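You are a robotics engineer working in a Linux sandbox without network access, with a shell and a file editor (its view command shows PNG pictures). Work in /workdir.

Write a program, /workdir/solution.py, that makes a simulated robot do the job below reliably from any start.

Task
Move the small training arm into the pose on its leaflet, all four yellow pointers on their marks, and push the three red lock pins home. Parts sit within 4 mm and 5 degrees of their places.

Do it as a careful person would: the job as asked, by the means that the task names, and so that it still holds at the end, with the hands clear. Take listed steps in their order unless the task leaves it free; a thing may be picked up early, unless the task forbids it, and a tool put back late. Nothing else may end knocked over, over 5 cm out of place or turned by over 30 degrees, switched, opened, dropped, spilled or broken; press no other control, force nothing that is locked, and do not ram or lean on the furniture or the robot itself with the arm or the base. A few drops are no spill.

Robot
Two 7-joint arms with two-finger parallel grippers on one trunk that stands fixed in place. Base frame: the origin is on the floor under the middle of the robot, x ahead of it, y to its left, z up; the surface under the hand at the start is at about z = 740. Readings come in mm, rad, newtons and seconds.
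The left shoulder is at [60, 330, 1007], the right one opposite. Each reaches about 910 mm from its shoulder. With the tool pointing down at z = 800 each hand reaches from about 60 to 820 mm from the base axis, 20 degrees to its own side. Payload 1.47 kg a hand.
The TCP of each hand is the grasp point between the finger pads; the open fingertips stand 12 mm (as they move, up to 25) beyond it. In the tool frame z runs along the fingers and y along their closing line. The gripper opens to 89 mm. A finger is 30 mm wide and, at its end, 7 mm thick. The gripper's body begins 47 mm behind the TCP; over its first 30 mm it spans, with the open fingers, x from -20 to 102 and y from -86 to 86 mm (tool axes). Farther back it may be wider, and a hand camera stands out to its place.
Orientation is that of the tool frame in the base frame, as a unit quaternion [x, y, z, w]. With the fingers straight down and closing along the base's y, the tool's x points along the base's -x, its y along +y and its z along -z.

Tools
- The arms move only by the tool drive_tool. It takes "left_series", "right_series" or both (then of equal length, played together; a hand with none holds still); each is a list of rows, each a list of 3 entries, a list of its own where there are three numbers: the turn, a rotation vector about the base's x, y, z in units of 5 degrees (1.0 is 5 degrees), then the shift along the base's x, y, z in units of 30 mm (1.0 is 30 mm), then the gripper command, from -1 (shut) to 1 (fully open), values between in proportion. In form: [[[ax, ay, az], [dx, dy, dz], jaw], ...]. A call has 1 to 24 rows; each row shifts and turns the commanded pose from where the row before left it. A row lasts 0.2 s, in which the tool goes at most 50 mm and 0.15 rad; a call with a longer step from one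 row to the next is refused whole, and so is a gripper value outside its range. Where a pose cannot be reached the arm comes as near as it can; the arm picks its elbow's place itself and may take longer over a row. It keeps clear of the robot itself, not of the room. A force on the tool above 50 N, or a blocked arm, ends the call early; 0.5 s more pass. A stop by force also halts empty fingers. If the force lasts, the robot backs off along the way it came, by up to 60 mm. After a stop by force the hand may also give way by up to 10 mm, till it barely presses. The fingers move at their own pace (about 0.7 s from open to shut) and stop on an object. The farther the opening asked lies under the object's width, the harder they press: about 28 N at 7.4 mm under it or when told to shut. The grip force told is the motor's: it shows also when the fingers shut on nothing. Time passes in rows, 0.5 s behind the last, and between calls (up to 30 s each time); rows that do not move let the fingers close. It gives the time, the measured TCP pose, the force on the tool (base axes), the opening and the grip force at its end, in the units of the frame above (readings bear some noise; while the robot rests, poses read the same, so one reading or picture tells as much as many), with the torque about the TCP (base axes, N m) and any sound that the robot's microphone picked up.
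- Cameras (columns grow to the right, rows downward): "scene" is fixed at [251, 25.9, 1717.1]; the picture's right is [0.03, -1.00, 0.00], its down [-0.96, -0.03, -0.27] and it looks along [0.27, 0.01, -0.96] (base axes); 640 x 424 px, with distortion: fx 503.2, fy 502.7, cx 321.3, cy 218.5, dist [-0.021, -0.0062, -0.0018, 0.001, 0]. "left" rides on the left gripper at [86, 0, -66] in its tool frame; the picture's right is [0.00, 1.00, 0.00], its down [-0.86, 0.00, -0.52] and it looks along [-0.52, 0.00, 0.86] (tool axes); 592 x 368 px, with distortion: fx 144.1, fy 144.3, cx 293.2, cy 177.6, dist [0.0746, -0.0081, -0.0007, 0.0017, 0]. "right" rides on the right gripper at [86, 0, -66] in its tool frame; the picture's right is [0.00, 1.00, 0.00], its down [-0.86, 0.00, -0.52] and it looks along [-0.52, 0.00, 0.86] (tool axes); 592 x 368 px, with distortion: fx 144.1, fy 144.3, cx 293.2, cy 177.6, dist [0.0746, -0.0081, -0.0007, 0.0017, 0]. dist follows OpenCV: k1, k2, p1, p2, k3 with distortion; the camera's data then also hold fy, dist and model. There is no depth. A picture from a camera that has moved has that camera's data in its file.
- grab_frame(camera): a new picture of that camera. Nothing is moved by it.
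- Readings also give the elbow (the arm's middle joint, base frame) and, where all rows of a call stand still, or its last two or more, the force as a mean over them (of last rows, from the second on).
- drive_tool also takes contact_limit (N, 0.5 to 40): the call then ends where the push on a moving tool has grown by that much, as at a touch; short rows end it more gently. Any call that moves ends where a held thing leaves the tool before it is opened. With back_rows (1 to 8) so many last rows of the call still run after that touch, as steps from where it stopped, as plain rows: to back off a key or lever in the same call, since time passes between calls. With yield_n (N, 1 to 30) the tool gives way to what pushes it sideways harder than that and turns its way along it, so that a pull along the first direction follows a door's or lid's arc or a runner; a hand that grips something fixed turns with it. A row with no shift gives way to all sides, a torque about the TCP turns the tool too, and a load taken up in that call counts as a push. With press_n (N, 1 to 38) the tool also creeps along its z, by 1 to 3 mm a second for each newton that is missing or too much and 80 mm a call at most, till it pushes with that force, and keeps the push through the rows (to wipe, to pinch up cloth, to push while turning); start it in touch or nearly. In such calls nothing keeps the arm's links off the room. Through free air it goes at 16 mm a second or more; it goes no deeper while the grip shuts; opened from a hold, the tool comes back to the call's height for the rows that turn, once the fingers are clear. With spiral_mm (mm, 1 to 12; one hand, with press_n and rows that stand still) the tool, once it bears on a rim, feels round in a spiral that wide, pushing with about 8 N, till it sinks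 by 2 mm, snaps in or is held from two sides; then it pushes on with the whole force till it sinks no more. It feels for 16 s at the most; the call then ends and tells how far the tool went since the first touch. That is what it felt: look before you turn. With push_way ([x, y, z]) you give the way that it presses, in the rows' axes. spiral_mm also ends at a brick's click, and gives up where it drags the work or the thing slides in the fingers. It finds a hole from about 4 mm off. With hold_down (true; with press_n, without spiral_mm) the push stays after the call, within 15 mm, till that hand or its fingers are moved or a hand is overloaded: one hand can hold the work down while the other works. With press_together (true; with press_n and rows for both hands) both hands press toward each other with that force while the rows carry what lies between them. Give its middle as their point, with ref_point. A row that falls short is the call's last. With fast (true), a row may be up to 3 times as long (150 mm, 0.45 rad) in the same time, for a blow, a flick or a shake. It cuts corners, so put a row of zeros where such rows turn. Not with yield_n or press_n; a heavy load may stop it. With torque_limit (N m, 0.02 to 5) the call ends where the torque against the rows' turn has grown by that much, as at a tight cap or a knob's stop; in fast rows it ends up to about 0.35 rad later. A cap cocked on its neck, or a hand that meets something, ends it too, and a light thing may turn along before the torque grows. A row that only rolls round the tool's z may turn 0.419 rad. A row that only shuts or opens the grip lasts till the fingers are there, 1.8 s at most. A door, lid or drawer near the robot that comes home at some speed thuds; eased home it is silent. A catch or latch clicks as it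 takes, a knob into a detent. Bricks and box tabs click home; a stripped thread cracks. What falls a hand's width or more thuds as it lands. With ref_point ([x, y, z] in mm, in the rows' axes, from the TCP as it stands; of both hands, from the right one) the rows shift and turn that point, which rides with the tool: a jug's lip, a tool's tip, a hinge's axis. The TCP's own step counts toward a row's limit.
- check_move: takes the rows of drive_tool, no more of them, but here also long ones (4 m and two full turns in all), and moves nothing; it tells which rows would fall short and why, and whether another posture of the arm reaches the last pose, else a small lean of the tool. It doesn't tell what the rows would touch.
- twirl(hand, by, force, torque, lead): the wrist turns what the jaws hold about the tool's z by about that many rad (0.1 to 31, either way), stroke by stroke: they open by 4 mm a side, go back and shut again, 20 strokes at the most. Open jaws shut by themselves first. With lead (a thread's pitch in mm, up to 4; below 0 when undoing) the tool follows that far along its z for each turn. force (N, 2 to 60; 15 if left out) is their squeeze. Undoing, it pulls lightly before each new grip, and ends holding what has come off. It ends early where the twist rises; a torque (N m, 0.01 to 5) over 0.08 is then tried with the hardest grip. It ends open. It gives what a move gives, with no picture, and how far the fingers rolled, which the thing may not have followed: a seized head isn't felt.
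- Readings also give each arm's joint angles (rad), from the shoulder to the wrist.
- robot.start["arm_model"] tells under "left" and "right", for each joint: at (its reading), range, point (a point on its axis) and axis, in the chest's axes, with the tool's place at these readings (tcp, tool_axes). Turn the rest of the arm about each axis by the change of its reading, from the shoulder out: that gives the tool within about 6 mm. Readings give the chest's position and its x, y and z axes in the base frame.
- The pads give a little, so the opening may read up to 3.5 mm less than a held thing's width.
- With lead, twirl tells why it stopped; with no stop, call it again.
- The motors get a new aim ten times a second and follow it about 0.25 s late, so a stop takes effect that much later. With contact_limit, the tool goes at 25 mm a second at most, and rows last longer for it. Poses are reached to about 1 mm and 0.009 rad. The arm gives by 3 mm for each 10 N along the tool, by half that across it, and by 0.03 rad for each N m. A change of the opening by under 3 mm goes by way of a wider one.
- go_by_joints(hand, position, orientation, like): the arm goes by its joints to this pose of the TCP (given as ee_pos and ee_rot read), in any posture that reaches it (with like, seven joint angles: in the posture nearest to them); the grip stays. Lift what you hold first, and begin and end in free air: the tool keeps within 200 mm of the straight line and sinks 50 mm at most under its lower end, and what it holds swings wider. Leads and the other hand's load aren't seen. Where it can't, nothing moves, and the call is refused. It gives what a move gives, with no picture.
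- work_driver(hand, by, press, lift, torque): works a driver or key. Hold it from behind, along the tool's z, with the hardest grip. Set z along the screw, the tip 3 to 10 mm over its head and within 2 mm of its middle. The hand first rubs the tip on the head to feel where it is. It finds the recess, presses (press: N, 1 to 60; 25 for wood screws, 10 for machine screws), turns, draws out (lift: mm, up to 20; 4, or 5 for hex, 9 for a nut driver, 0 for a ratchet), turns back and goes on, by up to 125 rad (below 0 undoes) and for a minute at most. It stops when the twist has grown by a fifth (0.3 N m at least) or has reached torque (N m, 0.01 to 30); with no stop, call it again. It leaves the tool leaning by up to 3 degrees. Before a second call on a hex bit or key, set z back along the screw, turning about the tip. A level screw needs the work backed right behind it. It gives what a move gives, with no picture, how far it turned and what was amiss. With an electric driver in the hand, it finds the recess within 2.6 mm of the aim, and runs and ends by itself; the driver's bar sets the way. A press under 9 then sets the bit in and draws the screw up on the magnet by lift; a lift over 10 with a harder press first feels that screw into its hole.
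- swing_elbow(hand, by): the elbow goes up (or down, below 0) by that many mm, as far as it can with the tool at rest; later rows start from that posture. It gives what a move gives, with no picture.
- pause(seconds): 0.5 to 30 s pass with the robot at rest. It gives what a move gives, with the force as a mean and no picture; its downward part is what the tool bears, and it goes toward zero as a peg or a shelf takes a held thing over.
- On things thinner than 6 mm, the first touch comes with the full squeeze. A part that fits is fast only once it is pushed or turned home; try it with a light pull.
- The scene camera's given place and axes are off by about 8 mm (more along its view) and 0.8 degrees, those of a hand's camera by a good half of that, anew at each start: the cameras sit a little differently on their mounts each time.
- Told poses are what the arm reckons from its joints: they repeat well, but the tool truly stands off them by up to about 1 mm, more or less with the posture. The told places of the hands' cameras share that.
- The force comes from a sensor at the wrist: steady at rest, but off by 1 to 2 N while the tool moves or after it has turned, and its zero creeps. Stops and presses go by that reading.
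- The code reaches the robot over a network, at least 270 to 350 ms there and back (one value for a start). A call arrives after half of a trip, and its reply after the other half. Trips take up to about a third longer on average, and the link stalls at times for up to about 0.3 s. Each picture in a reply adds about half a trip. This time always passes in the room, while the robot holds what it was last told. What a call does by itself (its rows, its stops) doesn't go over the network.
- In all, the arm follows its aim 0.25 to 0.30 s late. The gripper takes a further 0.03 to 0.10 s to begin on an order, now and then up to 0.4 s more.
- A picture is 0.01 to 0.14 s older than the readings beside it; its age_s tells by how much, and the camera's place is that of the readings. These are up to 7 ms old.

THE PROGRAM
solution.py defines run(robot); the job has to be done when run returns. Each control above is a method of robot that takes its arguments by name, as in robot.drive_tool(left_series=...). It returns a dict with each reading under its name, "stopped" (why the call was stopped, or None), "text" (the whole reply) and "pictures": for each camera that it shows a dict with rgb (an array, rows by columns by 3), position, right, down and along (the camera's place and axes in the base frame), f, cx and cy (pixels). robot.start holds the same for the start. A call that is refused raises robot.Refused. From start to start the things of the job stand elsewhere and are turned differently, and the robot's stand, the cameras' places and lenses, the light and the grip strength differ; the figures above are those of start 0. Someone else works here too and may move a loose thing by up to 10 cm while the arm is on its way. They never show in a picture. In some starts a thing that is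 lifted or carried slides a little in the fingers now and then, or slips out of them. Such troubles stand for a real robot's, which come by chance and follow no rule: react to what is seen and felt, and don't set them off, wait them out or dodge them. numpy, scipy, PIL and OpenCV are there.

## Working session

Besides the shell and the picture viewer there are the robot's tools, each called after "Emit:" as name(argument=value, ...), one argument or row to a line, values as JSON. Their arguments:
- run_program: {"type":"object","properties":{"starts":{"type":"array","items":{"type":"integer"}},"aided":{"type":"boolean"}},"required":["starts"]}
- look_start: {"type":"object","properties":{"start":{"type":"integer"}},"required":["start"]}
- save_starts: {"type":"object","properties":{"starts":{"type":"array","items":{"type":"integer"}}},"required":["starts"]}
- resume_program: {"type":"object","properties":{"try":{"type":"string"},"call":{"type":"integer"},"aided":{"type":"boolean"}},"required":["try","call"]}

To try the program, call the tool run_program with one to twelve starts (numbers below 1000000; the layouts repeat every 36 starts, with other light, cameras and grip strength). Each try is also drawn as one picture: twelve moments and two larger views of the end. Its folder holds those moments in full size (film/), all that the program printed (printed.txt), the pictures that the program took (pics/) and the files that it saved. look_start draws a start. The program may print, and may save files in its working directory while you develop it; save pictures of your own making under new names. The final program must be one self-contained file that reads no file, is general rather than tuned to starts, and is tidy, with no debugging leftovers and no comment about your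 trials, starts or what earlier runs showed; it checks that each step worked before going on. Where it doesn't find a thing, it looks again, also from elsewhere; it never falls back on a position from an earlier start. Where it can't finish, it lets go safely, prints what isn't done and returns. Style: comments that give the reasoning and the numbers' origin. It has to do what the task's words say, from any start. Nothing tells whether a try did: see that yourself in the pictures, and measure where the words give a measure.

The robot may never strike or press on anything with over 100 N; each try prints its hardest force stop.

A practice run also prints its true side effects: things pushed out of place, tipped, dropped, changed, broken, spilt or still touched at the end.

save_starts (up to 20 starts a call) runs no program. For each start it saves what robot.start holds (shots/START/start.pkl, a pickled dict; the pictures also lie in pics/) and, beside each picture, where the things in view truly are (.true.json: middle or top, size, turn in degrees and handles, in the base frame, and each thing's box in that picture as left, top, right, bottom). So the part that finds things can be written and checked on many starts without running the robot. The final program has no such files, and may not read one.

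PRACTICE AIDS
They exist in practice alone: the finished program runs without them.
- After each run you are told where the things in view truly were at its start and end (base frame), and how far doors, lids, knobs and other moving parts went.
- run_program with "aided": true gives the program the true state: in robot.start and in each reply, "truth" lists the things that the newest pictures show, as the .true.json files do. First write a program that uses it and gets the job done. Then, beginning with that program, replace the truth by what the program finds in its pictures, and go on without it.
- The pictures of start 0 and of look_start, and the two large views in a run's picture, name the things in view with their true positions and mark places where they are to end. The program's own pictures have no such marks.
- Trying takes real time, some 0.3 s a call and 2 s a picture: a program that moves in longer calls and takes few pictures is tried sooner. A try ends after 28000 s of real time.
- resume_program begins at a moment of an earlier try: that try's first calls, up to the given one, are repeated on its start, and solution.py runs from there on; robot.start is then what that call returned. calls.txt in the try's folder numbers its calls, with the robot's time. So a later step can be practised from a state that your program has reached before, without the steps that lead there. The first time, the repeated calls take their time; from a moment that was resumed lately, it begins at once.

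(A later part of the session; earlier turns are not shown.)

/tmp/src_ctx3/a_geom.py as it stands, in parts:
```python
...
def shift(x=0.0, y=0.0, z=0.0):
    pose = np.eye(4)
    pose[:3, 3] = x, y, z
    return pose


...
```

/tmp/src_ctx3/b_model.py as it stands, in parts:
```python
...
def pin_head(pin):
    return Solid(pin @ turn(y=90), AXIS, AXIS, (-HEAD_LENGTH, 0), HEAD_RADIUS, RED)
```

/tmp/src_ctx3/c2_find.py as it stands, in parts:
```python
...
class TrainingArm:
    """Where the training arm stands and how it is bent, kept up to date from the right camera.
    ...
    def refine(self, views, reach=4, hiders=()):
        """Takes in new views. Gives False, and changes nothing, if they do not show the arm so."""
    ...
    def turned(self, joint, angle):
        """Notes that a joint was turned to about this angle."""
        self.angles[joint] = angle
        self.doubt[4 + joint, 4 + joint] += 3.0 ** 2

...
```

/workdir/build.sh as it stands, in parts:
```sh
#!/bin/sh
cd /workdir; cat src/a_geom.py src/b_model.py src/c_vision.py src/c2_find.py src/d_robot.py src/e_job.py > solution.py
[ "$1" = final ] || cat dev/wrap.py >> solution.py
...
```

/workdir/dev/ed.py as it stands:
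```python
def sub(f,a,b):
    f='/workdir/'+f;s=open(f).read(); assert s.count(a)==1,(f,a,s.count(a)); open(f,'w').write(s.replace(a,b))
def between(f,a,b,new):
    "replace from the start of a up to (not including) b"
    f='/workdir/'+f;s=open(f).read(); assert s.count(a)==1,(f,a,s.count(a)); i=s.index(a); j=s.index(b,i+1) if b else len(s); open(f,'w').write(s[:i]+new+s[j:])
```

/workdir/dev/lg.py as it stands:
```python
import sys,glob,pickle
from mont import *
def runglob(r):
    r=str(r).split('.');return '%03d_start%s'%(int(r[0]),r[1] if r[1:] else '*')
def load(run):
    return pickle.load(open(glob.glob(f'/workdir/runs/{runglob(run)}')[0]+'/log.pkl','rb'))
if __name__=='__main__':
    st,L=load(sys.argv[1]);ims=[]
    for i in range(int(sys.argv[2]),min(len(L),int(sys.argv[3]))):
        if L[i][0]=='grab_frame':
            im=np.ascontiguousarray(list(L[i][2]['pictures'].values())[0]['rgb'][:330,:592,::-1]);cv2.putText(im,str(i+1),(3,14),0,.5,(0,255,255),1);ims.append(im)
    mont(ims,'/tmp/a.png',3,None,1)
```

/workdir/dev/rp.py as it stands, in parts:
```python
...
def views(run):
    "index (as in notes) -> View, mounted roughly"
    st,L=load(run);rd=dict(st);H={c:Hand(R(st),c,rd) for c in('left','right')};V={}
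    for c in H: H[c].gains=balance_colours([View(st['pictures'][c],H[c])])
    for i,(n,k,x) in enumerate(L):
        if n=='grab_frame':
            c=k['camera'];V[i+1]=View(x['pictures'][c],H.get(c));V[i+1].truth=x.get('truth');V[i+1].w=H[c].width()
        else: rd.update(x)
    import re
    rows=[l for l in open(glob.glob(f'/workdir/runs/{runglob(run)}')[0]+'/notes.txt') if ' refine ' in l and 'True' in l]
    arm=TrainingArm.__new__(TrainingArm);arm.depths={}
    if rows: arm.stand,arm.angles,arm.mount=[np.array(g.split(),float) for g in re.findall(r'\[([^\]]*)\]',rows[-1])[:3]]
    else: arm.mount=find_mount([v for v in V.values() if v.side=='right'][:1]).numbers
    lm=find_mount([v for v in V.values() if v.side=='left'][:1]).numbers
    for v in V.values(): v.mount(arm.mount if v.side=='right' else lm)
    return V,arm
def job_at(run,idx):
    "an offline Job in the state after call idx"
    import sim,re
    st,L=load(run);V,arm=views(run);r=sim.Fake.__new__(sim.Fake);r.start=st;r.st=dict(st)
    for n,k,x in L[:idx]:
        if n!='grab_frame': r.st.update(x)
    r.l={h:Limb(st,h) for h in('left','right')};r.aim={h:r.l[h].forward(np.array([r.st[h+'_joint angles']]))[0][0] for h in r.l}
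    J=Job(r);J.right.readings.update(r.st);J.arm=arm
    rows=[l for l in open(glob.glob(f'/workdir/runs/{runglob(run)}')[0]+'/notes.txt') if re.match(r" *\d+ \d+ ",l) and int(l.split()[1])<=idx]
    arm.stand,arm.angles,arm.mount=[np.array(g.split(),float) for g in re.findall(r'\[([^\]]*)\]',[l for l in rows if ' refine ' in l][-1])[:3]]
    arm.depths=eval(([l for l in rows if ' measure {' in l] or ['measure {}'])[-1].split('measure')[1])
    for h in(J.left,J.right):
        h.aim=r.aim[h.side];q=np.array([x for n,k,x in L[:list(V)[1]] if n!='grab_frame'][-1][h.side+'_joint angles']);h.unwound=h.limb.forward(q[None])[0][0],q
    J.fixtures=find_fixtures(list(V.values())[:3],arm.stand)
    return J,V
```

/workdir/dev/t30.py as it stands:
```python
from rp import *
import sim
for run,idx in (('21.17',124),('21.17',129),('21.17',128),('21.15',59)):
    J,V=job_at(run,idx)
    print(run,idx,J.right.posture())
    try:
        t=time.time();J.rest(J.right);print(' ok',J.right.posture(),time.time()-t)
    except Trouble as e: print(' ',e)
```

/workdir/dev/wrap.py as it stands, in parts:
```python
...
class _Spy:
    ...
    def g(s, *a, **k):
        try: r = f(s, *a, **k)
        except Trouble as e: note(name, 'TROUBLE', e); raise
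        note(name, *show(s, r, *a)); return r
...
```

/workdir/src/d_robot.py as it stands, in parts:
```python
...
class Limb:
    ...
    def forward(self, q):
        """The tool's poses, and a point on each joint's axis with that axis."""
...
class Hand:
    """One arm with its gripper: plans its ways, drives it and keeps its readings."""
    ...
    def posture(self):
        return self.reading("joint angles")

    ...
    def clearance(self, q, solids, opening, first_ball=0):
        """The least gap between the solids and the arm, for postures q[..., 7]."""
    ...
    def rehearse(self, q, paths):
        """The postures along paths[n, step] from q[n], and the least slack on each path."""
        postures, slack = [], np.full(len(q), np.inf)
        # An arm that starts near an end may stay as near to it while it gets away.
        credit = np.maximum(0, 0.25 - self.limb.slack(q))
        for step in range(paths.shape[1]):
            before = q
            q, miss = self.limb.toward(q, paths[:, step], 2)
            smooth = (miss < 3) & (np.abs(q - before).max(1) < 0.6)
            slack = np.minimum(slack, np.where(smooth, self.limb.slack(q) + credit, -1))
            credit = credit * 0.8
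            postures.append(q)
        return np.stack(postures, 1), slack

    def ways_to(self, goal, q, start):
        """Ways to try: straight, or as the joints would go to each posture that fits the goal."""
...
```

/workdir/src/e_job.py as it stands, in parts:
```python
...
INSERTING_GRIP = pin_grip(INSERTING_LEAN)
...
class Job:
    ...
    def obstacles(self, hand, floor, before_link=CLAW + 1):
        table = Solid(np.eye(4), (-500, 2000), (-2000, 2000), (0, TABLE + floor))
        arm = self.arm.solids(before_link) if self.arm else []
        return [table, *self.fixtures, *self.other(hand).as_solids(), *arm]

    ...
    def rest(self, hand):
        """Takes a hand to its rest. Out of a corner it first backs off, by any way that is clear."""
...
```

```bash
cd /workdir/dev && export OMP_NUM_THREADS=1 && python - <<'E'
from ed import *
f='src/d_robot.py'
sub(f,"smooth = (miss < 3) &","smooth = (miss < 3 + 20 * credit) &")
E
python t30.py
cat > t32.py <<'E'
"replay the refine calls of logged runs with other process noise"
from rp import *
import re
def replay(run,noise):
    V,arm0=views(run)
    rows=[l for l in open(glob.glob(f'/workdir/runs/{runglob(run)}')[0]+'/notes.txt')]
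    arm=TrainingArm.__new__(TrainingArm);arm.depths={};out=[];first=True
    R=[i for i in V if V[i].side=='right']
    for k,l in enumerate(rows):
        if ' measure {' in l: arm.depths=eval(l.split('measure')[1])
        if ' refine ' not in l: continue
        idx,n=int(l.split()[1]),int(l.split()[3]);G=re.findall(r'\[([^\]]*)\]',l)
        if first:
            if 'True' not in l: continue
            arm.stand,arm.angles,arm.mount=[np.array(g.split(),float) for g in G[:3]]
            arm.doubt=np.diag([1.5,1.5,.8,.5,.8,.8,1,2,.5,.5,1,.3,.3,.3])**2;first=False;continue
        vs=[V[i] for i in R if i<=idx][-n:]
        hid=[pin_head(vs[0].tool@np.linalg.inv(INSERTING_GRIP))] if ' held ' in rows[k-1] else []
        arm.doubt=arm.doubt+np.diag([noise]*3+[0]*11)**2
        ok=arm.refine(vs,hiders=hid)
        if not ok:
            arm.doubt=arm.doubt+np.diag([3]*3+[0]*11)**2
            ok2=arm.refine(vs,12,hiders=hid);print('   second',run,idx,ok2,arm.stand)
        try: tr=np.array(eval(G[3]),float)
        except Exception: continue
        out.append([n,len(hid),ok,*arm.stand[:3],*(arm.angles-tr)])
    return np.array(out)
for noise in map(float,sys.argv[1:]):
    A=[]
    for run in ['21.23','21.22','21.10','21.14','21.16','20.13','20.18','18.7','18.20','18.2','18.3','18.6','18.9']:
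        o=replay(run,noise);o[:,3:6]-=np.median(o[:,3:6],0);A.append(o)
    A=np.vstack(A);A=A[~np.isnan(A).any(1)]
    for name,m in (('3 views',A[:,0]==3),('bush',A[:,1]==1),('single',(A[:,0]==1)&(A[:,1]==0))):
        print(noise,name,m.sum(),'fails',(A[m,2]==0).sum(),'mean',A[m,3:].mean(0),'sd',A[m,3:].std(0),'max',np.abs(A[m,3:]).max(0))
E
(python t32.py 0 > /tmp/o1.txt 2>&1 &  python t32.py 0.9 > /tmp/o2.txt 2>&1; wait); cat /tmp/o1.txt /tmp/o2.txt
```

```text
21.17 124 [ 0.24  1.13  1.81  1.17  1.61 -1.36 -3.06]
  by joints [389.00214312405745, -379.7046945527782, 1059.823328848596] [0.5647668366092333, 0.8064135084090348, 0.1455343012639483, 0.09775193541534326] [0.288, -0.84, -0.41, 2.505, -0.182, 1.107, -1.909]
 ok [ 0.29 -0.84 -0.41  2.5  -0.18  1.11 -1.91] 0.4182305335998535
21.17 129 [ 0.75  1.26  0.51  0.39  2.02 -1.68  0.37]
  the right hand has no clear way back
21.17 128 [-0.01  0.66  1.01  1.98  1.59 -1.07  0.14]
 ok [-1.96  0.62  2.23  2.03  2.64 -1.18  0.05] 0.24918889999389648
21.15 59 [ 0.32  1.33  0.82  0.92 -0.62  0.68 -0.51]
 ok [-1.15 -0.94  0.56  2.44  0.76  1.42  1.96] 0.2986905574798584
   second 21.23 48 False [ 725.09 -212.74    0.45   -0.15]
   second 21.23 51 False [ 725.09 -212.74    0.45   -0.15]
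   second 21.23 58 False [ 725.09 -212.74    0.45   -0.15]
   second 21.23 60 False [ 725.09 -212.74    0.45   -0.15]
   second 21.23 67 False [ 725.09 -212.74    0.45   -0.15]
   second 21.23 69 True [ 727.2  -221.41    3.66   -0.15]
   second 21.23 77 False [ 727.2  -221.41    3.66   -0.15]
   second 21.23 86 False [ 727.2  -221.41    3.66   -0.15]
   second 21.23 101 False [ 727.2  -221.41    3.66   -0.15]
   second 21.23 113 False [ 727.2  -221.41    3.66   -0.15]
   second 21.23 129 False [ 727.2  -221.41    3.66   -0.15]
   second 21.23 141 False [ 727.2  -221.41    3.66   -0.15]
   second 21.23 159 False [ 727.2  -221.41    3.66   -0.15]
   second 21.23 161 False [ 727.2  -221.41    3.66   -0.15]
   second 21.23 168 False [ 727.2  -221.41    3.66   -0.15]
   second 21.23 175 False [ 727.2  -221.41    3.66   -0.15]
   second 21.23 193 False [ 727.2  -221.41    3.66   -0.15]
   second 21.23 207 False [ 727.2  -221.41    3.66   -0.15]
   second 21.22 27 False [ 624.66 -114.4    -0.27   -0.14]
   second 21.22 30 False [ 624.66 -114.4    -0.27   -0.14]
   second 21.22 37 False [ 624.66 -114.4    -0.27   -0.14]
   second 21.22 39 False [ 624.66 -114.4    -0.27   -0.14]
   second 21.22 46 False [ 624.66 -114.4    -0.27   -0.14]
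   second 21.22 48 False [ 624.66 -114.4    -0.27   -0.14]
   second 21.22 56 False [ 624.66 -114.4    -0.27   -0.14]
   second 21.22 63 False [ 624.66 -114.4    -0.27   -0.14]
   second 21.22 78 False [ 624.66 -114.4    -0.27   -0.14]
   second 21.22 90 False [ 624.66 -114.4    -0.27   -0.14]
   second 21.22 128 False [ 624.66 -114.4    -0.27   -0.14]
   second 21.22 144 False [ 624.66 -114.4    -0.27   -0.14]
   second 21.22 157 False [ 624.66 -114.4    -0.27   -0.14]
   second 21.22 173 False [ 624.66 -114.4    -0.27   -0.14]
   second 21.22 185 False [ 624.66 -114.4    -0.27   -0.14]
   second 21.10 85 False [ 675.55 -264.63   -0.98   -0.72]
   second 21.10 88 False [ 675.55 -264.63   -0.98   -0.72]
   second 21.10 95 False [ 675.55 -264.63   -0.98   -0.72]
   second 21.10 98 False [ 675.55 -264.63   -0.98   -0.72]
   second 21.10 105 False [ 675.55 -264.63   -0.98   -0.72]
   second 21.10 113 False [ 675.55 -264.63   -0.98   -0.72]
   second 21.10 115 False [ 675.55 -264.63   -0.98   -0.72]
   second 21.10 122 False [ 675.55 -264.63   -0.98   -0.72]
   second 21.10 124 False [ 675.55 -264.63   -0.98   -0.72]
   second 21.10 132 False [ 675.55 -264.63   -0.98   -0.72]
   second 21.10 139 False [ 675.55 -264.63   -0.98   -0.72]
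   second 21.10 141 False [ 675.55 -264.63   -0.98   -0.72]
   second 21.10 148 False [ 675.55 -264.63   -0.98   -0.72]
   second 21.10 155 False [ 675.55 -264.63   -0.98   -0.72]
   second 21.10 171 False [ 675.55 -264.63   -0.98   -0.72]
   second 21.10 184 False [ 675.55 -264.63   -0.98   -0.72]
   second 21.10 199 False [ 675.55 -264.63   -0.98   -0.72]
   second 21.10 211 False [ 675.55 -264.63   -0.98   -0.72]
   second 21.10 228 False [ 675.55 -264.63   -0.98   -0.72]
   second 21.10 240 False [ 675.55 -264.63   -0.98   -0.72]
   second 21.14 47 False [ 675.83 -164.3    -0.24   -0.24]
   second 21.14 49 False [ 675.83 -164.3    -0.24   -0.24]
   second 21.14 56 False [ 675.83 -164.3    -0.24   -0.24]
   second 21.14 58 False [ 675.83 -164.3    -0.24   -0.24]
   second 21.14 65 False [ 675.83 -164.3    -0.24   -0.24]
   second 21.14 68 False [ 675.83 -164.3    -0.24   -0.24]
   second 21.14 76 False [ 675.83 -164.3    -0.24   -0.24]
   second 21.14 83 False [ 675.83 -164.3    -0.24   -0.24]
   second 21.14 85 False [ 675.83 -164.3    -0.24   -0.24]
   second 21.14 92 False [ 675.83 -164.3    -0.24   -0.24]
   second 21.14 98 False [ 675.83 -164.3    -0.24   -0.24]
   second 21.14 100 False [ 675.83 -164.3    -0.24   -0.24]
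   second 21.14 107 False [ 675.83 -164.3    -0.24   -0.24]
   second 21.14 113 False [ 675.83 -164.3    -0.24   -0.24]
   second 21.14 129 False [ 675.83 -164.3    -0.24   -0.24]
   second 21.14 141 False [ 675.83 -164.3    -0.24   -0.24]
   second 21.14 157 False [ 675.83 -164.3    -0.24   -0.24]
   second 21.14 169 False [ 675.83 -164.3    -0.24   -0.24]
   second 21.14 199 False [ 675.83 -164.3    -0.24   -0.24]
   second 21.14 215 False [ 675.83 -164.3    -0.24   -0.24]
   second 21.14 230 False [ 675.83 -164.3    -0.24   -0.24]
   second 21.14 242 False [ 675.83 -164.3    -0.24   -0.24]
   second 21.16 69 False [ 675.46 -164.22   -0.55   -0.08]
   second 21.16 71 False [ 675.46 -164.22   -0.55   -0.08]
   second 21.16 78 False [ 675.46 -164.22   -0.55   -0.08]
   second 21.16 80 False [ 675.46 -164.22   -0.55   -0.08]
   second 21.16 87 False [ 675.46 -164.22   -0.55   -0.08]
   second 21.16 105 False [ 675.59 -164.31   -0.24   -0.05]
   second 21.16 107 False [ 675.59 -164.31   -0.24   -0.05]
   second 21.16 114 False [ 675.59 -164.31   -0.24   -0.05]
   second 21.16 120 False [ 675.59 -164.31   -0.24   -0.05]
   second 21.16 151 False [ 675.59 -164.31   -0.24   -0.05]
   second 21.16 163 False [ 675.59 -164.31   -0.24   -0.05]
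   second 21.16 179 False [ 675.59 -164.31   -0.24   -0.05]
   second 21.16 191 False [ 675.59 -164.31   -0.24   -0.05]
   second 21.16 212 False [ 675.59 -164.31   -0.24   -0.05]
   second 21.16 228 False [ 675.59 -164.31   -0.24   -0.05]
   second 21.16 240 False [ 675.59 -164.31   -0.24   -0.05]
   second 20.13 64 False [ 625.32 -214.15   -0.03    0.04]
   second 20.13 67 False [ 625.32 -214.15   -0.03    0.04]
   second 20.13 74 False [ 625.32 -214.15   -0.03    0.04]
   second 20.13 76 False [ 625.32 -214.15   -0.03    0.04]
   second 20.13 83 False [ 625.32 -214.15   -0.03    0.04]
   second 20.13 85 False [ 625.32 -214.15   -0.03    0.04]
   second 20.13 93 False [ 625.32 -214.15   -0.03    0.04]
   second 20.13 102 False [ 625.32 -214.15   -0.03    0.04]
   second 20.13 104 False [ 625.32 -214.15   -0.03    0.04]
   second 20.13 111 False [ 625.32 -214.15   -0.03    0.04]
   second 20.13 117 False [ 625.32 -214.15   -0.03    0.04]
   second 20.13 142 False [ 625.32 -214.15   -0.03    0.04]
   second 20.13 156 False [ 625.32 -214.15   -0.03    0.04]
   second 20.13 185 False [ 625.32 -214.15   -0.03    0.04]
   second 20.13 199 False [ 625.32 -214.15   -0.03    0.04]
   second 20.13 201 False [ 625.32 -214.15   -0.03    0.04]
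   second 20.13 208 False [ 625.32 -214.15   -0.03    0.04]
   second 20.13 214 False [ 625.32 -214.15   -0.03    0.04]
   second 20.13 241 False [ 625.32 -214.15   -0.03    0.04]
   second 20.13 256 False [ 625.32 -214.15   -0.03    0.04]
   second 20.18 66 False [ 625.63 -114.37   -0.37   -0.1 ]
   second 20.18 69 False [ 625.63 -114.37   -0.37   -0.1 ]
   second 20.18 76 False [ 625.63 -114.37   -0.37   -0.1 ]
   second 20.18 78 False [ 625.63 -114.37   -0.37   -0.1 ]
   second 20.18 85 False [ 625.63 -114.37   -0.37   -0.1 ]
   second 20.18 87 False [ 625.63 -114.37   -0.37   -0.1 ]
   second 20.18 95 False [ 625.63 -114.37   -0.37   -0.1 ]
   second 20.18 102 False [ 625.63 -114.37   -0.37   -0.1 ]
   second 20.18 105 False [ 625.63 -114.37   -0.37   -0.1 ]
   second 20.18 112 False [ 625.63 -114.37   -0.37   -0.1 ]
   second 20.18 118 False [ 625.63 -114.37   -0.37   -0.1 ]
   second 20.18 144 False [ 625.63 -114.37   -0.37   -0.1 ]
   second 20.18 159 False [ 625.63 -114.37   -0.37   -0.1 ]
   second 20.18 184 False [ 625.63 -114.37   -0.37   -0.1 ]
   second 20.18 198 False [ 625.63 -114.37   -0.37   -0.1 ]
   second 20.18 223 False [ 625.63 -114.37   -0.37   -0.1 ]
   second 20.18 237 False [ 625.63 -114.37   -0.37   -0.1 ]
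   second 18.7 82 False [ 675.38 -364.88   -0.9     0.01]
   second 18.7 85 False [ 675.38 -364.88   -0.9     0.01]
   second 18.7 92 False [ 675.38 -364.88   -0.9     0.01]
   second 18.7 95 False [ 675.38 -364.88   -0.9     0.01]
   second 18.7 102 False [ 675.38 -364.88   -0.9     0.01]
   second 18.7 105 False [ 675.38 -364.88   -0.9     0.01]
   second 18.7 113 False [ 675.38 -364.88   -0.9     0.01]
   second 18.7 122 False [ 675.38 -364.88   -0.9     0.01]
   second 18.7 144 False [ 675.38 -364.88   -0.9     0.01]
   second 18.7 160 False [ 675.38 -364.88   -0.9     0.01]
   second 18.7 172 False [ 675.38 -364.88   -0.9     0.01]
   second 18.7 174 False [ 675.38 -364.88   -0.9     0.01]
   second 18.7 181 False [ 675.38 -364.88   -0.9     0.01]
   second 18.7 187 False [ 675.38 -364.88   -0.9     0.01]
   second 18.7 209 False [ 675.38 -364.88   -0.9     0.01]
   second 18.7 227 False [ 675.38 -364.88   -0.9     0.01]
   second 18.7 239 False [ 675.38 -364.88   -0.9     0.01]
   second 18.7 256 False [ 675.38 -364.88   -0.9     0.01]
   second 18.7 268 False [ 675.38 -364.88   -0.9     0.01]
   second 18.20 76 False [ 674.42 -364.69   -1.75   -0.1 ]
   second 18.20 79 False [ 674.42 -364.69   -1.75   -0.1 ]
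   second 18.20 86 False [ 674.42 -364.69   -1.75   -0.1 ]
   second 18.20 89 False [ 674.42 -364.69   -1.75   -0.1 ]
   second 18.20 96 False [ 674.42 -364.69   -1.75   -0.1 ]
   second 18.20 101 False [ 674.42 -364.69   -1.75   -0.1 ]
   second 18.20 109 False [ 674.42 -364.69   -1.75   -0.1 ]
   second 18.20 118 False [ 674.42 -364.69   -1.75   -0.1 ]
   second 18.20 120 False [ 674.42 -364.69   -1.75   -0.1 ]
   second 18.20 127 False [ 674.42 -364.69   -1.75   -0.1 ]
   second 18.20 133 False [ 674.42 -364.69   -1.75   -0.1 ]
   second 18.20 154 False [ 674.42 -364.69   -1.75   -0.1 ]
   second 18.20 169 False [ 674.42 -364.69   -1.75   -0.1 ]
   second 18.20 181 False [ 674.42 -364.69   -1.75   -0.1 ]
   second 18.20 198 False [ 674.42 -364.69   -1.75   -0.1 ]
   second 18.20 210 False [ 674.42 -364.69   -1.75   -0.1 ]
   second 18.20 226 False [ 674.42 -364.69   -1.75   -0.1 ]
   second 18.20 238 False [ 674.42 -364.69   -1.75   -0.1 ]
   second 18.2 72 False [625.61 -63.76  -1.32  -0.16]
   second 18.2 75 False [625.61 -63.76  -1.32  -0.16]
   second 18.2 82 False [625.61 -63.76  -1.32  -0.16]
   second 18.2 84 False [625.61 -63.76  -1.32  -0.16]
   second 18.2 91 False [625.61 -63.76  -1.32  -0.16]
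   second 18.2 109 False [626.5  -63.39  -0.56  -0.16]
   second 18.2 124 False [626.5  -63.39  -0.56  -0.16]
   second 18.2 136 False [626.5  -63.39  -0.56  -0.16]
   second 18.2 152 False [626.5  -63.39  -0.56  -0.16]
   second 18.2 165 False [626.5  -63.39  -0.56  -0.16]
   second 18.2 187 False [626.5  -63.39  -0.56  -0.16]
   second 18.2 219 False [626.5  -63.39  -0.56  -0.16]
   second 18.2 231 False [626.5  -63.39  -0.56  -0.16]
   second 18.3 81 False [ 625.56 -215.39   -0.13    0.07]
   second 18.3 84 False [ 625.56 -215.39   -0.13    0.07]
   second 18.3 91 False [ 625.56 -215.39   -0.13    0.07]
   second 18.3 93 False [ 625.56 -215.39   -0.13    0.07]
   second 18.3 100 False [ 625.56 -215.39   -0.13    0.07]
   second 18.3 102 False [ 625.56 -215.39   -0.13    0.07]
   second 18.3 110 False [ 625.56 -215.39   -0.13    0.07]
   second 18.3 116 False [ 625.56 -215.39   -0.13    0.07]
   second 18.3 118 False [ 625.56 -215.39   -0.13    0.07]
   second 18.3 125 False [ 625.56 -215.39   -0.13    0.07]
   second 18.3 132 False [ 625.56 -215.39   -0.13    0.07]
   second 18.3 148 False [ 625.56 -215.39   -0.13    0.07]
   second 18.3 161 False [ 625.56 -215.39   -0.13    0.07]
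   second 18.3 165 False [ 625.56 -215.39   -0.13    0.07]
   second 18.3 172 False [ 625.56 -215.39   -0.13    0.07]
   second 18.3 179 False [ 625.56 -215.39   -0.13    0.07]
   second 18.3 195 False [ 625.56 -215.39   -0.13    0.07]
   second 18.3 207 False [ 625.56 -215.39   -0.13    0.07]
   second 18.3 223 False [ 625.56 -215.39   -0.13    0.07]
   second 18.3 235 False [ 625.56 -215.39   -0.13    0.07]
   second 18.6 86 False [ 674.7  -214.21   -1.3    -0.18]
   second 18.6 89 False [ 674.7  -214.21   -1.3    -0.18]
   second 18.6 96 False [ 674.7  -214.21   -1.3    -0.18]
   second 18.6 98 False [ 674.7  -214.21   -1.3    -0.18]
   second 18.6 105 False [ 674.7  -214.21   -1.3    -0.18]
   second 18.6 107 False [ 674.7  -214.21   -1.3    -0.18]
   second 18.6 115 False [ 674.7  -214.21   -1.3    -0.18]
   second 18.6 124 False [ 674.7  -214.21   -1.3    -0.18]
   second 18.6 140 False [ 674.7  -214.21   -1.3    -0.18]
   second 18.6 152 False [ 674.7  -214.21   -1.3    -0.18]
   second 18.6 167 False [ 674.7  -214.21   -1.3    -0.18]
   second 18.6 179 False [ 674.7  -214.21   -1.3    -0.18]
   second 18.6 195 False [ 674.7  -214.21   -1.3    -0.18]
   second 18.6 207 False [ 674.7  -214.21   -1.3    -0.18]
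   second 18.9 69 False [ 625.62 -215.27   -0.44   -0.21]
   second 18.9 71 False [ 625.62 -215.27   -0.44   -0.21]
   second 18.9 78 False [ 625.62 -215.27   -0.44   -0.21]
   second 18.9 80 False [ 625.62 -215.27   -0.44   -0.21]
   second 18.9 87 False [ 625.62 -215.27   -0.44   -0.21]
   second 18.9 91 True [ 604.59 -203.12   -1.02   -0.2 ]
   second 18.9 99 False [ 604.59 -203.12   -1.02   -0.2 ]
   second 18.9 108 False [ 604.59 -203.12   -1.02   -0.2 ]
   second 18.9 123 False [ 604.59 -203.12   -1.02   -0.2 ]
   second 18.9 136 False [ 604.59 -203.12   -1.02   -0.2 ]
   second 18.9 151 False [ 604.59 -203.12   -1.02   -0.2 ]
   second 18.9 163 False [ 604.59 -203.12   -1.02   -0.2 ]
   second 18.9 184 False [ 604.59 -203.12   -1.02   -0.2 ]
   second 18.9 196 False [ 604.59 -203.12   -1.02   -0.2 ]
0.0 3 views 99 fails 80 mean [  0.23  -0.05  -0.04  32.18 -25.46 -36.76  84.02] sd [ 2.18  1.54  0.37 15.71 12.49 17.94 42.19] max [ 21.61  12.6    3.43  41.01  32.59  47.42 106.72]
0.0 bush 42 fails 39 mean [  0.02   0.01  -0.01  36.9  -29.48 -42.43  97.63] sd [ 0.06  0.03  0.03 10.27  8.23 11.8  27.02] max [  0.23   0.18   0.21  40.91  32.59  46.65 106.62]
0.0 single 130 fails 113 mean [  0.85  -0.17  -0.2   35.51 -21.94 -22.69  30.18] sd [ 4.47  3.2   0.74 11.87 14.49 22.83 47.31] max [ 21.03  12.16   3.2   41.06  32.59  47.42 106.52]
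   second 21.23 48 False [ 724.9  -212.89    1.02   -0.1 ]
   second 21.23 51 False [ 724.9  -212.89    1.02   -0.1 ]
   second 21.23 58 False [ 724.9  -212.89    1.02   -0.1 ]
   second 21.23 60 False [ 724.9  -212.89    1.02   -0.1 ]
   second 21.23 67 False [ 724.9  -212.89    1.02   -0.1 ]
   second 21.23 77 False [ 723.76 -213.29    2.16   -0.09]
   second 21.23 86 False [ 723.76 -213.29    2.16   -0.09]
   second 21.23 101 False [ 723.76 -213.29    2.16   -0.09]
   second 21.23 113 False [ 723.76 -213.29    2.16   -0.09]
   second 21.23 129 False [ 723.76 -213.29    2.16   -0.09]
   second 21.23 141 False [ 723.76 -213.29    2.16   -0.09]
   second 21.23 159 False [ 723.76 -213.29    2.16   -0.09]
   second 21.23 161 False [ 723.76 -213.29    2.16   -0.09]
   second 21.23 168 False [ 723.76 -213.29    2.16   -0.09]
   second 21.23 175 False [ 723.76 -213.29    2.16   -0.09]
   second 21.23 193 False [ 723.76 -213.29    2.16   -0.09]
   second 21.23 207 False [ 723.76 -213.29    2.16   -0.09]
   second 21.22 27 False [ 624.61 -114.3    -0.18   -0.15]
   second 21.22 30 False [ 624.61 -114.3    -0.18   -0.15]
   second 21.22 37 False [ 624.61 -114.3    -0.18   -0.15]
   second 21.22 39 False [ 624.61 -114.3    -0.18   -0.15]
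   second 21.22 46 False [ 624.61 -114.3    -0.18   -0.15]
   second 21.22 48 False [ 624.61 -114.3    -0.18   -0.15]
   second 21.22 56 False [ 624.61 -114.3    -0.18   -0.15]
   second 21.22 63 False [ 624.61 -114.3    -0.18   -0.15]
   second 21.22 78 False [ 624.61 -114.3    -0.18   -0.15]
   second 21.22 90 False [ 624.61 -114.3    -0.18   -0.15]
   second 21.22 128 False [ 624.61 -114.3    -0.18   -0.15]
   second 21.22 144 False [ 624.61 -114.3    -0.18   -0.15]
   second 21.22 157 False [ 624.61 -114.3    -0.18   -0.15]
   second 21.22 173 False [ 624.61 -114.3    -0.18   -0.15]
   second 21.22 185 False [ 624.61 -114.3    -0.18   -0.15]
   second 21.10 85 False [ 675.52 -264.71   -1.03   -0.73]
   second 21.10 88 False [ 675.52 -264.71   -1.03   -0.73]
   second 21.10 95 False [ 675.52 -264.71   -1.03   -0.73]
   second 21.10 98 False [ 675.52 -264.71   -1.03   -0.73]
   second 21.10 105 False [ 675.52 -264.71   -1.03   -0.73]
   second 21.10 113 False [ 675.52 -264.71   -1.03   -0.73]
   second 21.10 115 False [ 675.52 -264.71   -1.03   -0.73]
   second 21.10 122 False [ 675.52 -264.71   -1.03   -0.73]
   second 21.10 124 False [ 675.52 -264.71   -1.03   -0.73]
   second 21.10 132 False [ 675.52 -264.71   -1.03   -0.73]
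   second 21.10 139 False [ 675.52 -264.71   -1.03   -0.73]
   second 21.10 141 False [ 675.52 -264.71   -1.03   -0.73]
   second 21.10 148 False [ 675.52 -264.71   -1.03   -0.73]
   second 21.10 155 False [ 675.52 -264.71   -1.03   -0.73]
   second 21.10 171 False [ 675.52 -264.71   -1.03   -0.73]
   second 21.10 184 False [ 675.52 -264.71   -1.03   -0.73]
   second 21.10 199 False [ 675.52 -264.71   -1.03   -0.73]
   second 21.10 211 False [ 675.52 -264.71   -1.03   -0.73]
   second 21.10 228 False [ 675.52 -264.71   -1.03   -0.73]
   second 21.10 240 False [ 675.52 -264.71   -1.03   -0.73]
   second 21.14 47 False [ 675.78 -164.14   -0.4    -0.25]
   second 21.14 49 False [ 675.78 -164.14   -0.4    -0.25]
   second 21.14 56 False [ 675.78 -164.14   -0.4    -0.25]
   second 21.14 58 False [ 675.78 -164.14   -0.4    -0.25]
   second 21.14 65 False [ 675.78 -164.14   -0.4    -0.25]
   second 21.14 68 False [ 675.78 -164.14   -0.4    -0.25]
   second 21.14 76 False [ 675.78 -164.14   -0.4    -0.25]
   second 21.14 83 False [ 675.78 -164.14   -0.4    -0.25]
   second 21.14 85 False [ 675.78 -164.14   -0.4    -0.25]
   second 21.14 92 False [ 675.78 -164.14   -0.4    -0.25]
   second 21.14 98 False [ 675.78 -164.14   -0.4    -0.25]
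   second 21.14 100 False [ 675.78 -164.14   -0.4    -0.25]
   second 21.14 107 False [ 675.78 -164.14   -0.4    -0.25]
   second 21.14 113 False [ 675.78 -164.14   -0.4    -0.25]
   second 21.14 129 False [ 675.78 -164.14   -0.4    -0.25]
   second 21.14 141 False [ 675.78 -164.14   -0.4    -0.25]
   second 21.14 157 False [ 675.78 -164.14   -0.4    -0.25]
   second 21.14 169 False [ 675.78 -164.14   -0.4    -0.25]
   second 21.14 199 False [ 675.78 -164.14   -0.4    -0.25]
   second 21.14 215 False [ 675.78 -164.14   -0.4    -0.25]
   second 21.14 230 False [ 675.78 -164.14   -0.4    -0.25]
   second 21.14 242 False [ 675.78 -164.14   -0.4    -0.25]
   second 21.16 69 False [ 675.45 -164.19   -0.69   -0.1 ]
   second 21.16 71 False [ 675.45 -164.19   -0.69   -0.1 ]
   second 21.16 78 False [ 675.45 -164.19   -0.69   -0.1 ]
   second 21.16 80 False [ 675.45 -164.19   -0.69   -0.1 ]
   second 21.16 87 False [ 675.45 -164.19   -0.69   -0.1 ]
   second 21.16 105 False [ 675.9  -164.78   -0.58   -0.08]
   second 21.16 107 False [ 675.9  -164.78   -0.58   -0.08]
   second 21.16 114 False [ 675.9  -164.78   -0.58   -0.08]
   second 21.16 120 False [ 675.9  -164.78   -0.58   -0.08]
   second 21.16 151 False [ 675.9  -164.78   -0.58   -0.08]
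   second 21.16 163 False [ 675.9  -164.78   -0.58   -0.08]
   second 21.16 179 False [ 675.9  -164.78   -0.58   -0.08]
   second 21.16 191 False [ 675.9  -164.78   -0.58   -0.08]
   second 21.16 212 False [ 675.9  -164.78   -0.58   -0.08]
   second 21.16 228 False [ 675.9  -164.78   -0.58   -0.08]
   second 21.16 240 False [ 675.9  -164.78   -0.58   -0.08]
   second 20.13 64 False [ 625.18 -214.04   -0.25    0.02]
   second 20.13 67 False [ 625.18 -214.04   -0.25    0.02]
   second 20.13 74 False [ 625.18 -214.04   -0.25    0.02]
   second 20.13 76 False [ 625.18 -214.04   -0.25    0.02]
   second 20.13 83 False [ 625.18 -214.04   -0.25    0.02]
   second 20.13 85 False [ 625.18 -214.04   -0.25    0.02]
   second 20.13 93 False [ 625.18 -214.04   -0.25    0.02]
   second 20.13 102 False [ 625.18 -214.04   -0.25    0.02]
   second 20.13 104 False [ 625.18 -214.04   -0.25    0.02]
   second 20.13 111 False [ 625.18 -214.04   -0.25    0.02]
   second 20.13 117 False [ 625.18 -214.04   -0.25    0.02]
   second 20.13 142 False [ 625.18 -214.04   -0.25    0.02]
   second 20.13 156 False [ 625.18 -214.04   -0.25    0.02]
   second 20.13 185 False [ 625.18 -214.04   -0.25    0.02]
   second 20.13 199 False [ 625.18 -214.04   -0.25    0.02]
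   second 20.13 201 False [ 625.18 -214.04   -0.25    0.02]
   second 20.13 208 False [ 625.18 -214.04   -0.25    0.02]
   second 20.13 214 False [ 625.18 -214.04   -0.25    0.02]
   second 20.13 241 False [ 625.18 -214.04   -0.25    0.02]
   second 20.13 256 False [ 625.18 -214.04   -0.25    0.02]
   second 20.18 66 False [ 625.6  -114.31   -0.32   -0.11]
   second 20.18 69 False [ 625.6  -114.31   -0.32   -0.11]
   second 20.18 76 False [ 625.6  -114.31   -0.32   -0.11]
   second 20.18 78 False [ 625.6  -114.31   -0.32   -0.11]
   second 20.18 85 False [ 625.6  -114.31   -0.32   -0.11]
   second 20.18 87 False [ 625.6  -114.31   -0.32   -0.11]
   second 20.18 95 False [ 625.6  -114.31   -0.32   -0.11]
   second 20.18 102 False [ 625.6  -114.31   -0.32   -0.11]
   second 20.18 105 False [ 625.6  -114.31   -0.32   -0.11]
   second 20.18 112 False [ 625.6  -114.31   -0.32   -0.11]
   second 20.18 118 False [ 625.6  -114.31   -0.32   -0.11]
   second 20.18 144 False [ 625.6  -114.31   -0.32   -0.11]
   second 20.18 159 False [ 625.6  -114.31   -0.32   -0.11]
   second 20.18 184 False [ 625.6  -114.31   -0.32   -0.11]
   second 20.18 198 False [ 625.6  -114.31   -0.32   -0.11]
   second 20.18 223 False [ 625.6  -114.31   -0.32   -0.11]
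   second 20.18 237 False [ 625.6  -114.31   -0.32   -0.11]
   second 18.7 82 False [ 675.31 -364.93   -0.91    0.01]
   second 18.7 85 False [ 675.31 -364.93   -0.91    0.01]
   second 18.7 92 False [ 675.31 -364.93   -0.91    0.01]
   second 18.7 95 False [ 675.31 -364.93   -0.91    0.01]
   second 18.7 102 False [ 675.31 -364.93   -0.91    0.01]
   second 18.7 105 False [ 675.31 -364.93   -0.91    0.01]
   second 18.7 113 False [ 675.31 -364.93   -0.91    0.01]
   second 18.7 122 False [ 675.31 -364.93   -0.91    0.01]
   second 18.7 144 False [ 675.31 -364.93   -0.91    0.01]
   second 18.7 160 False [ 675.31 -364.93   -0.91    0.01]
   second 18.7 172 False [ 675.31 -364.93   -0.91    0.01]
   second 18.7 174 False [ 675.31 -364.93   -0.91    0.01]
   second 18.7 181 False [ 675.31 -364.93   -0.91    0.01]
   second 18.7 187 False [ 675.31 -364.93   -0.91    0.01]
   second 18.7 209 False [ 675.31 -364.93   -0.91    0.01]
   second 18.7 227 False [ 675.31 -364.93   -0.91    0.01]
   second 18.7 239 False [ 675.31 -364.93   -0.91    0.01]
   second 18.7 256 False [ 675.31 -364.93   -0.91    0.01]
   second 18.7 268 False [ 675.31 -364.93   -0.91    0.01]
   second 18.20 76 False [ 674.36 -364.9    -1.73   -0.1 ]
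   second 18.20 79 False [ 674.36 -364.9    -1.73   -0.1 ]
   second 18.20 86 False [ 674.36 -364.9    -1.73   -0.1 ]
   second 18.20 89 False [ 674.36 -364.9    -1.73   -0.1 ]
   second 18.20 96 False [ 674.36 -364.9    -1.73   -0.1 ]
   second 18.20 101 False [ 674.36 -364.9    -1.73   -0.1 ]
   second 18.20 109 False [ 674.36 -364.9    -1.73   -0.1 ]
   second 18.20 118 False [ 674.36 -364.9    -1.73   -0.1 ]
   second 18.20 120 False [ 674.36 -364.9    -1.73   -0.1 ]
   second 18.20 127 False [ 674.36 -364.9    -1.73   -0.1 ]
   second 18.20 133 False [ 674.36 -364.9    -1.73   -0.1 ]
   second 18.20 154 False [ 674.36 -364.9    -1.73   -0.1 ]
   second 18.20 169 False [ 674.36 -364.9    -1.73   -0.1 ]
   second 18.20 181 False [ 674.36 -364.9    -1.73   -0.1 ]
   second 18.20 198 False [ 674.36 -364.9    -1.73   -0.1 ]
   second 18.20 210 False [ 674.36 -364.9    -1.73   -0.1 ]
   second 18.20 226 False [ 674.36 -364.9    -1.73   -0.1 ]
   second 18.20 238 False [ 674.36 -364.9    -1.73   -0.1 ]
   second 18.2 72 False [625.49 -63.88  -1.24  -0.15]
   second 18.2 75 False [625.49 -63.88  -1.24  -0.15]
   second 18.2 82 False [625.49 -63.88  -1.24  -0.15]
   second 18.2 84 False [625.49 -63.88  -1.24  -0.15]
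   second 18.2 91 False [625.49 -63.88  -1.24  -0.15]
   second 18.2 109 False [626.68 -63.83  -0.81  -0.16]
   second 18.2 124 False [626.68 -63.83  -0.81  -0.16]
   second 18.2 136 False [626.68 -63.83  -0.81  -0.16]
   second 18.2 152 False [626.68 -63.83  -0.81  -0.16]
   second 18.2 165 False [626.68 -63.83  -0.81  -0.16]
   second 18.2 187 False [626.68 -63.83  -0.81  -0.16]
   second 18.2 219 False [626.68 -63.83  -0.81  -0.16]
   second 18.2 231 False [626.68 -63.83  -0.81  -0.16]
   second 18.3 81 False [ 625.68 -215.69   -0.22    0.08]
   second 18.3 84 False [ 625.68 -215.69   -0.22    0.08]
   second 18.3 91 False [ 625.68 -215.69   -0.22    0.08]
   second 18.3 93 False [ 625.68 -215.69   -0.22    0.08]
   second 18.3 100 False [ 625.68 -215.69   -0.22    0.08]
   second 18.3 102 False [ 625.68 -215.69   -0.22    0.08]
   second 18.3 110 False [ 625.68 -215.69   -0.22    0.08]
   second 18.3 116 False [ 625.68 -215.69   -0.22    0.08]
   second 18.3 118 False [ 625.68 -215.69   -0.22    0.08]
   second 18.3 125 False [ 625.68 -215.69   -0.22    0.08]
   second 18.3 132 False [ 625.68 -215.69   -0.22    0.08]
   second 18.3 148 False [ 625.68 -215.69   -0.22    0.08]
   second 18.3 161 False [ 625.68 -215.69   -0.22    0.08]
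   second 18.3 165 False [ 625.68 -215.69   -0.22    0.08]
   second 18.3 172 False [ 625.68 -215.69   -0.22    0.08]
   second 18.3 179 False [ 625.68 -215.69   -0.22    0.08]
   second 18.3 195 False [ 625.68 -215.69   -0.22    0.08]
   second 18.3 207 False [ 625.68 -215.69   -0.22    0.08]
   second 18.3 223 False [ 625.68 -215.69   -0.22    0.08]
   second 18.3 235 False [ 625.68 -215.69   -0.22    0.08]
   second 18.6 86 False [ 674.66 -214.2    -1.21   -0.18]
   second 18.6 89 False [ 674.66 -214.2    -1.21   -0.18]
   second 18.6 96 False [ 674.66 -214.2    -1.21   -0.18]
   second 18.6 98 False [ 674.66 -214.2    -1.21   -0.18]
   second 18.6 105 False [ 674.66 -214.2    -1.21   -0.18]
   second 18.6 107 False [ 674.66 -214.2    -1.21   -0.18]
   second 18.6 115 False [ 674.66 -214.2    -1.21   -0.18]
   second 18.6 124 False [ 674.66 -214.2    -1.21   -0.18]
   second 18.6 140 False [ 674.66 -214.2    -1.21   -0.18]
   second 18.6 152 False [ 674.66 -214.2    -1.21   -0.18]
   second 18.6 167 False [ 674.66 -214.2    -1.21   -0.18]
   second 18.6 179 False [ 674.66 -214.2    -1.21   -0.18]
   second 18.6 195 False [ 674.66 -214.2    -1.21   -0.18]
   second 18.6 207 False [ 674.66 -214.2    -1.21   -0.18]
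   second 18.9 69 False [ 625.41 -215.01   -0.11   -0.19]
   second 18.9 71 False [ 625.41 -215.01   -0.11   -0.19]
   second 18.9 78 False [ 625.41 -215.01   -0.11   -0.19]
   second 18.9 80 False [ 625.41 -215.01   -0.11   -0.19]
   second 18.9 87 False [ 625.41 -215.01   -0.11   -0.19]
   second 18.9 91 True [ 604.46 -202.71   -1.17   -0.18]
   second 18.9 99 False [ 604.46 -202.71   -1.17   -0.18]
   second 18.9 108 False [ 604.46 -202.71   -1.17   -0.18]
   second 18.9 123 False [ 604.46 -202.71   -1.17   -0.18]
   second 18.9 136 False [ 604.46 -202.71   -1.17   -0.18]
   second 18.9 151 False [ 604.46 -202.71   -1.17   -0.18]
   second 18.9 163 False [ 604.46 -202.71   -1.17   -0.18]
   second 18.9 184 False [ 604.46 -202.71   -1.17   -0.18]
   second 18.9 196 False [ 604.46 -202.71   -1.17   -0.18]
0.9 3 views 99 fails 80 mean [  0.26  -0.12   0.01  32.2  -25.48 -36.76  84.01] sd [ 2.18  1.31  0.25 15.71 12.5  17.93 42.18] max [ 21.67  12.93   1.77  41.03  32.6   47.42 106.74]
0.9 bush 42 fails 39 mean [  0.02   0.01  -0.01  36.92 -29.5  -42.43  97.62] sd [ 0.07  0.06  0.05 10.28  8.24 11.8  27.02] max [  0.32   0.37   0.29  40.93  32.6   46.65 106.64]
0.9 single 130 fails 112 mean [  0.97  -0.52  -0.06  35.53 -21.95 -22.69  30.17] sd [ 4.41  2.6   0.43 11.87 14.5  22.83 47.31] max [ 20.95  12.3    2.87  40.93  32.6   47.42 106.54]
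```

```bash
cd /workdir/dev && export OMP_NUM_THREADS=1 && python - <<'E'
from ed import *
sub('dev/t32.py',"        arm.doubt=arm.doubt+np.diag([noise]","        if ' turn_joint ' in rows[k+1] and 'TROUBLE' not in rows[k+1]: arm.turned(int(rows[k+1].split()[3]),float(rows[k+1].split()[4]))\n        arm.doubt=arm.doubt+np.diag([noise]")
E
(python t32.py 0 > /tmp/o1.txt 2>&1 &  python t32.py 0.9 > /tmp/o2.txt 2>&1; wait); tail -n 8 /tmp/o1.txt /tmp/o2.txt
cat > t31.py <<'E'
from rp import *
J,V=job_at('21.17',129);h=J.right
f=Hand.follow
def g(s,*a):
    r=f(s,*a);print(r,s.posture(),s.aim[:3,3]);return r
Hand.follow=g
q=h.posture();start=h.limb.forward(q[None])[0][0];S=J.obstacles(h,30)
for goal in [shift(*w)@h.aim for w in J.WAYS_OUT[:3]]:
    ways=h.ways_to(goal,q,start);P,sl=h.rehearse(np.tile(q,(len(ways),1)),ways);gp=h.clearance(P,S,h.opening);print(sl[::2],gp.min(1)[::2],gp[::2,-1])
try: J.rest(h)
except Trouble as e: print(e)
E
python t31.py
```

```text
==> /tmp/o1.txt <==
   second 21.23 193 True [ 725.36 -213.09    2.67   -0.06]
0.0 3 views 99 fails 0 mean [-0.04 -0.01 -0.12 -0.02  0.03  0.11  0.33] sd [0.27 0.2  0.49 0.16 0.13 0.17 0.23] max [1.23 0.85 3.37 0.6  0.42 0.61 0.86]
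0.0 bush 42 fails 1 mean [-0.13 -0.03  0.11  0.    0.05  0.15  0.29] sd [0.21 0.2  0.5  0.17 0.16 0.2  0.35] max [0.51 0.59 2.01 0.34 0.49 0.67 0.97]
0.0 single 130 fails 0 mean [ 0.09  0.   -0.12  0.08  0.13  0.11  0.25] sd [0.25 0.27 0.47 0.25 0.17 0.15 0.31] max [0.89 0.91 2.48 0.88 0.82 0.43 1.16]

==> /tmp/o2.txt <==
   second 21.23 193 True [ 725.4  -213.03    2.8    -0.03]
0.9 3 views 99 fails 0 mean [-0.03  0.   -0.13 -0.02  0.03  0.13  0.32] sd [0.25 0.22 0.56 0.16 0.13 0.15 0.23] max [1.21 0.85 3.78 0.6  0.41 0.49 0.86]
0.9 bush 42 fails 1 mean [-0.14 -0.01  0.14 -0.    0.04  0.18  0.29] sd [0.26 0.27 0.51 0.15 0.15 0.2  0.35] max [0.61 0.75 1.96 0.31 0.44 0.72 0.96]
0.9 single 130 fails 0 mean [ 0.15 -0.01 -0.07  0.09  0.14  0.1   0.25] sd [0.31 0.36 0.53 0.24 0.16 0.13 0.3 ] max [1.   1.15 2.67 0.92 0.83 0.44 1.17]
[ 0.11 -1.   -1.   -1.   -1.   -1.   -1.  ] [   8.38   34.4    51.32   74.79   67.25  -42.41 -211.92] [ 169.89  169.89  165.11  172.11  183.4   169.89 -211.92]
[ 0.11 -1.   -1.   -1.   -1.   -1.   -1.  ] [   7.33   27.77   49.94   55.74   67.22  -36.33 -215.16] [ 109.89  109.89  103.93  156.89  135.52  109.89 -215.16]
[ 0.1 -1.  -1.  -1.  -1.  -1.  -1. ] [  -9.78   19.78   39.36   76.61   66.12   31.12 -191.67] [ 108.27  108.27  171.98  188.91  108.27  108.27 -191.67]
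the right hand has no clear way back
```

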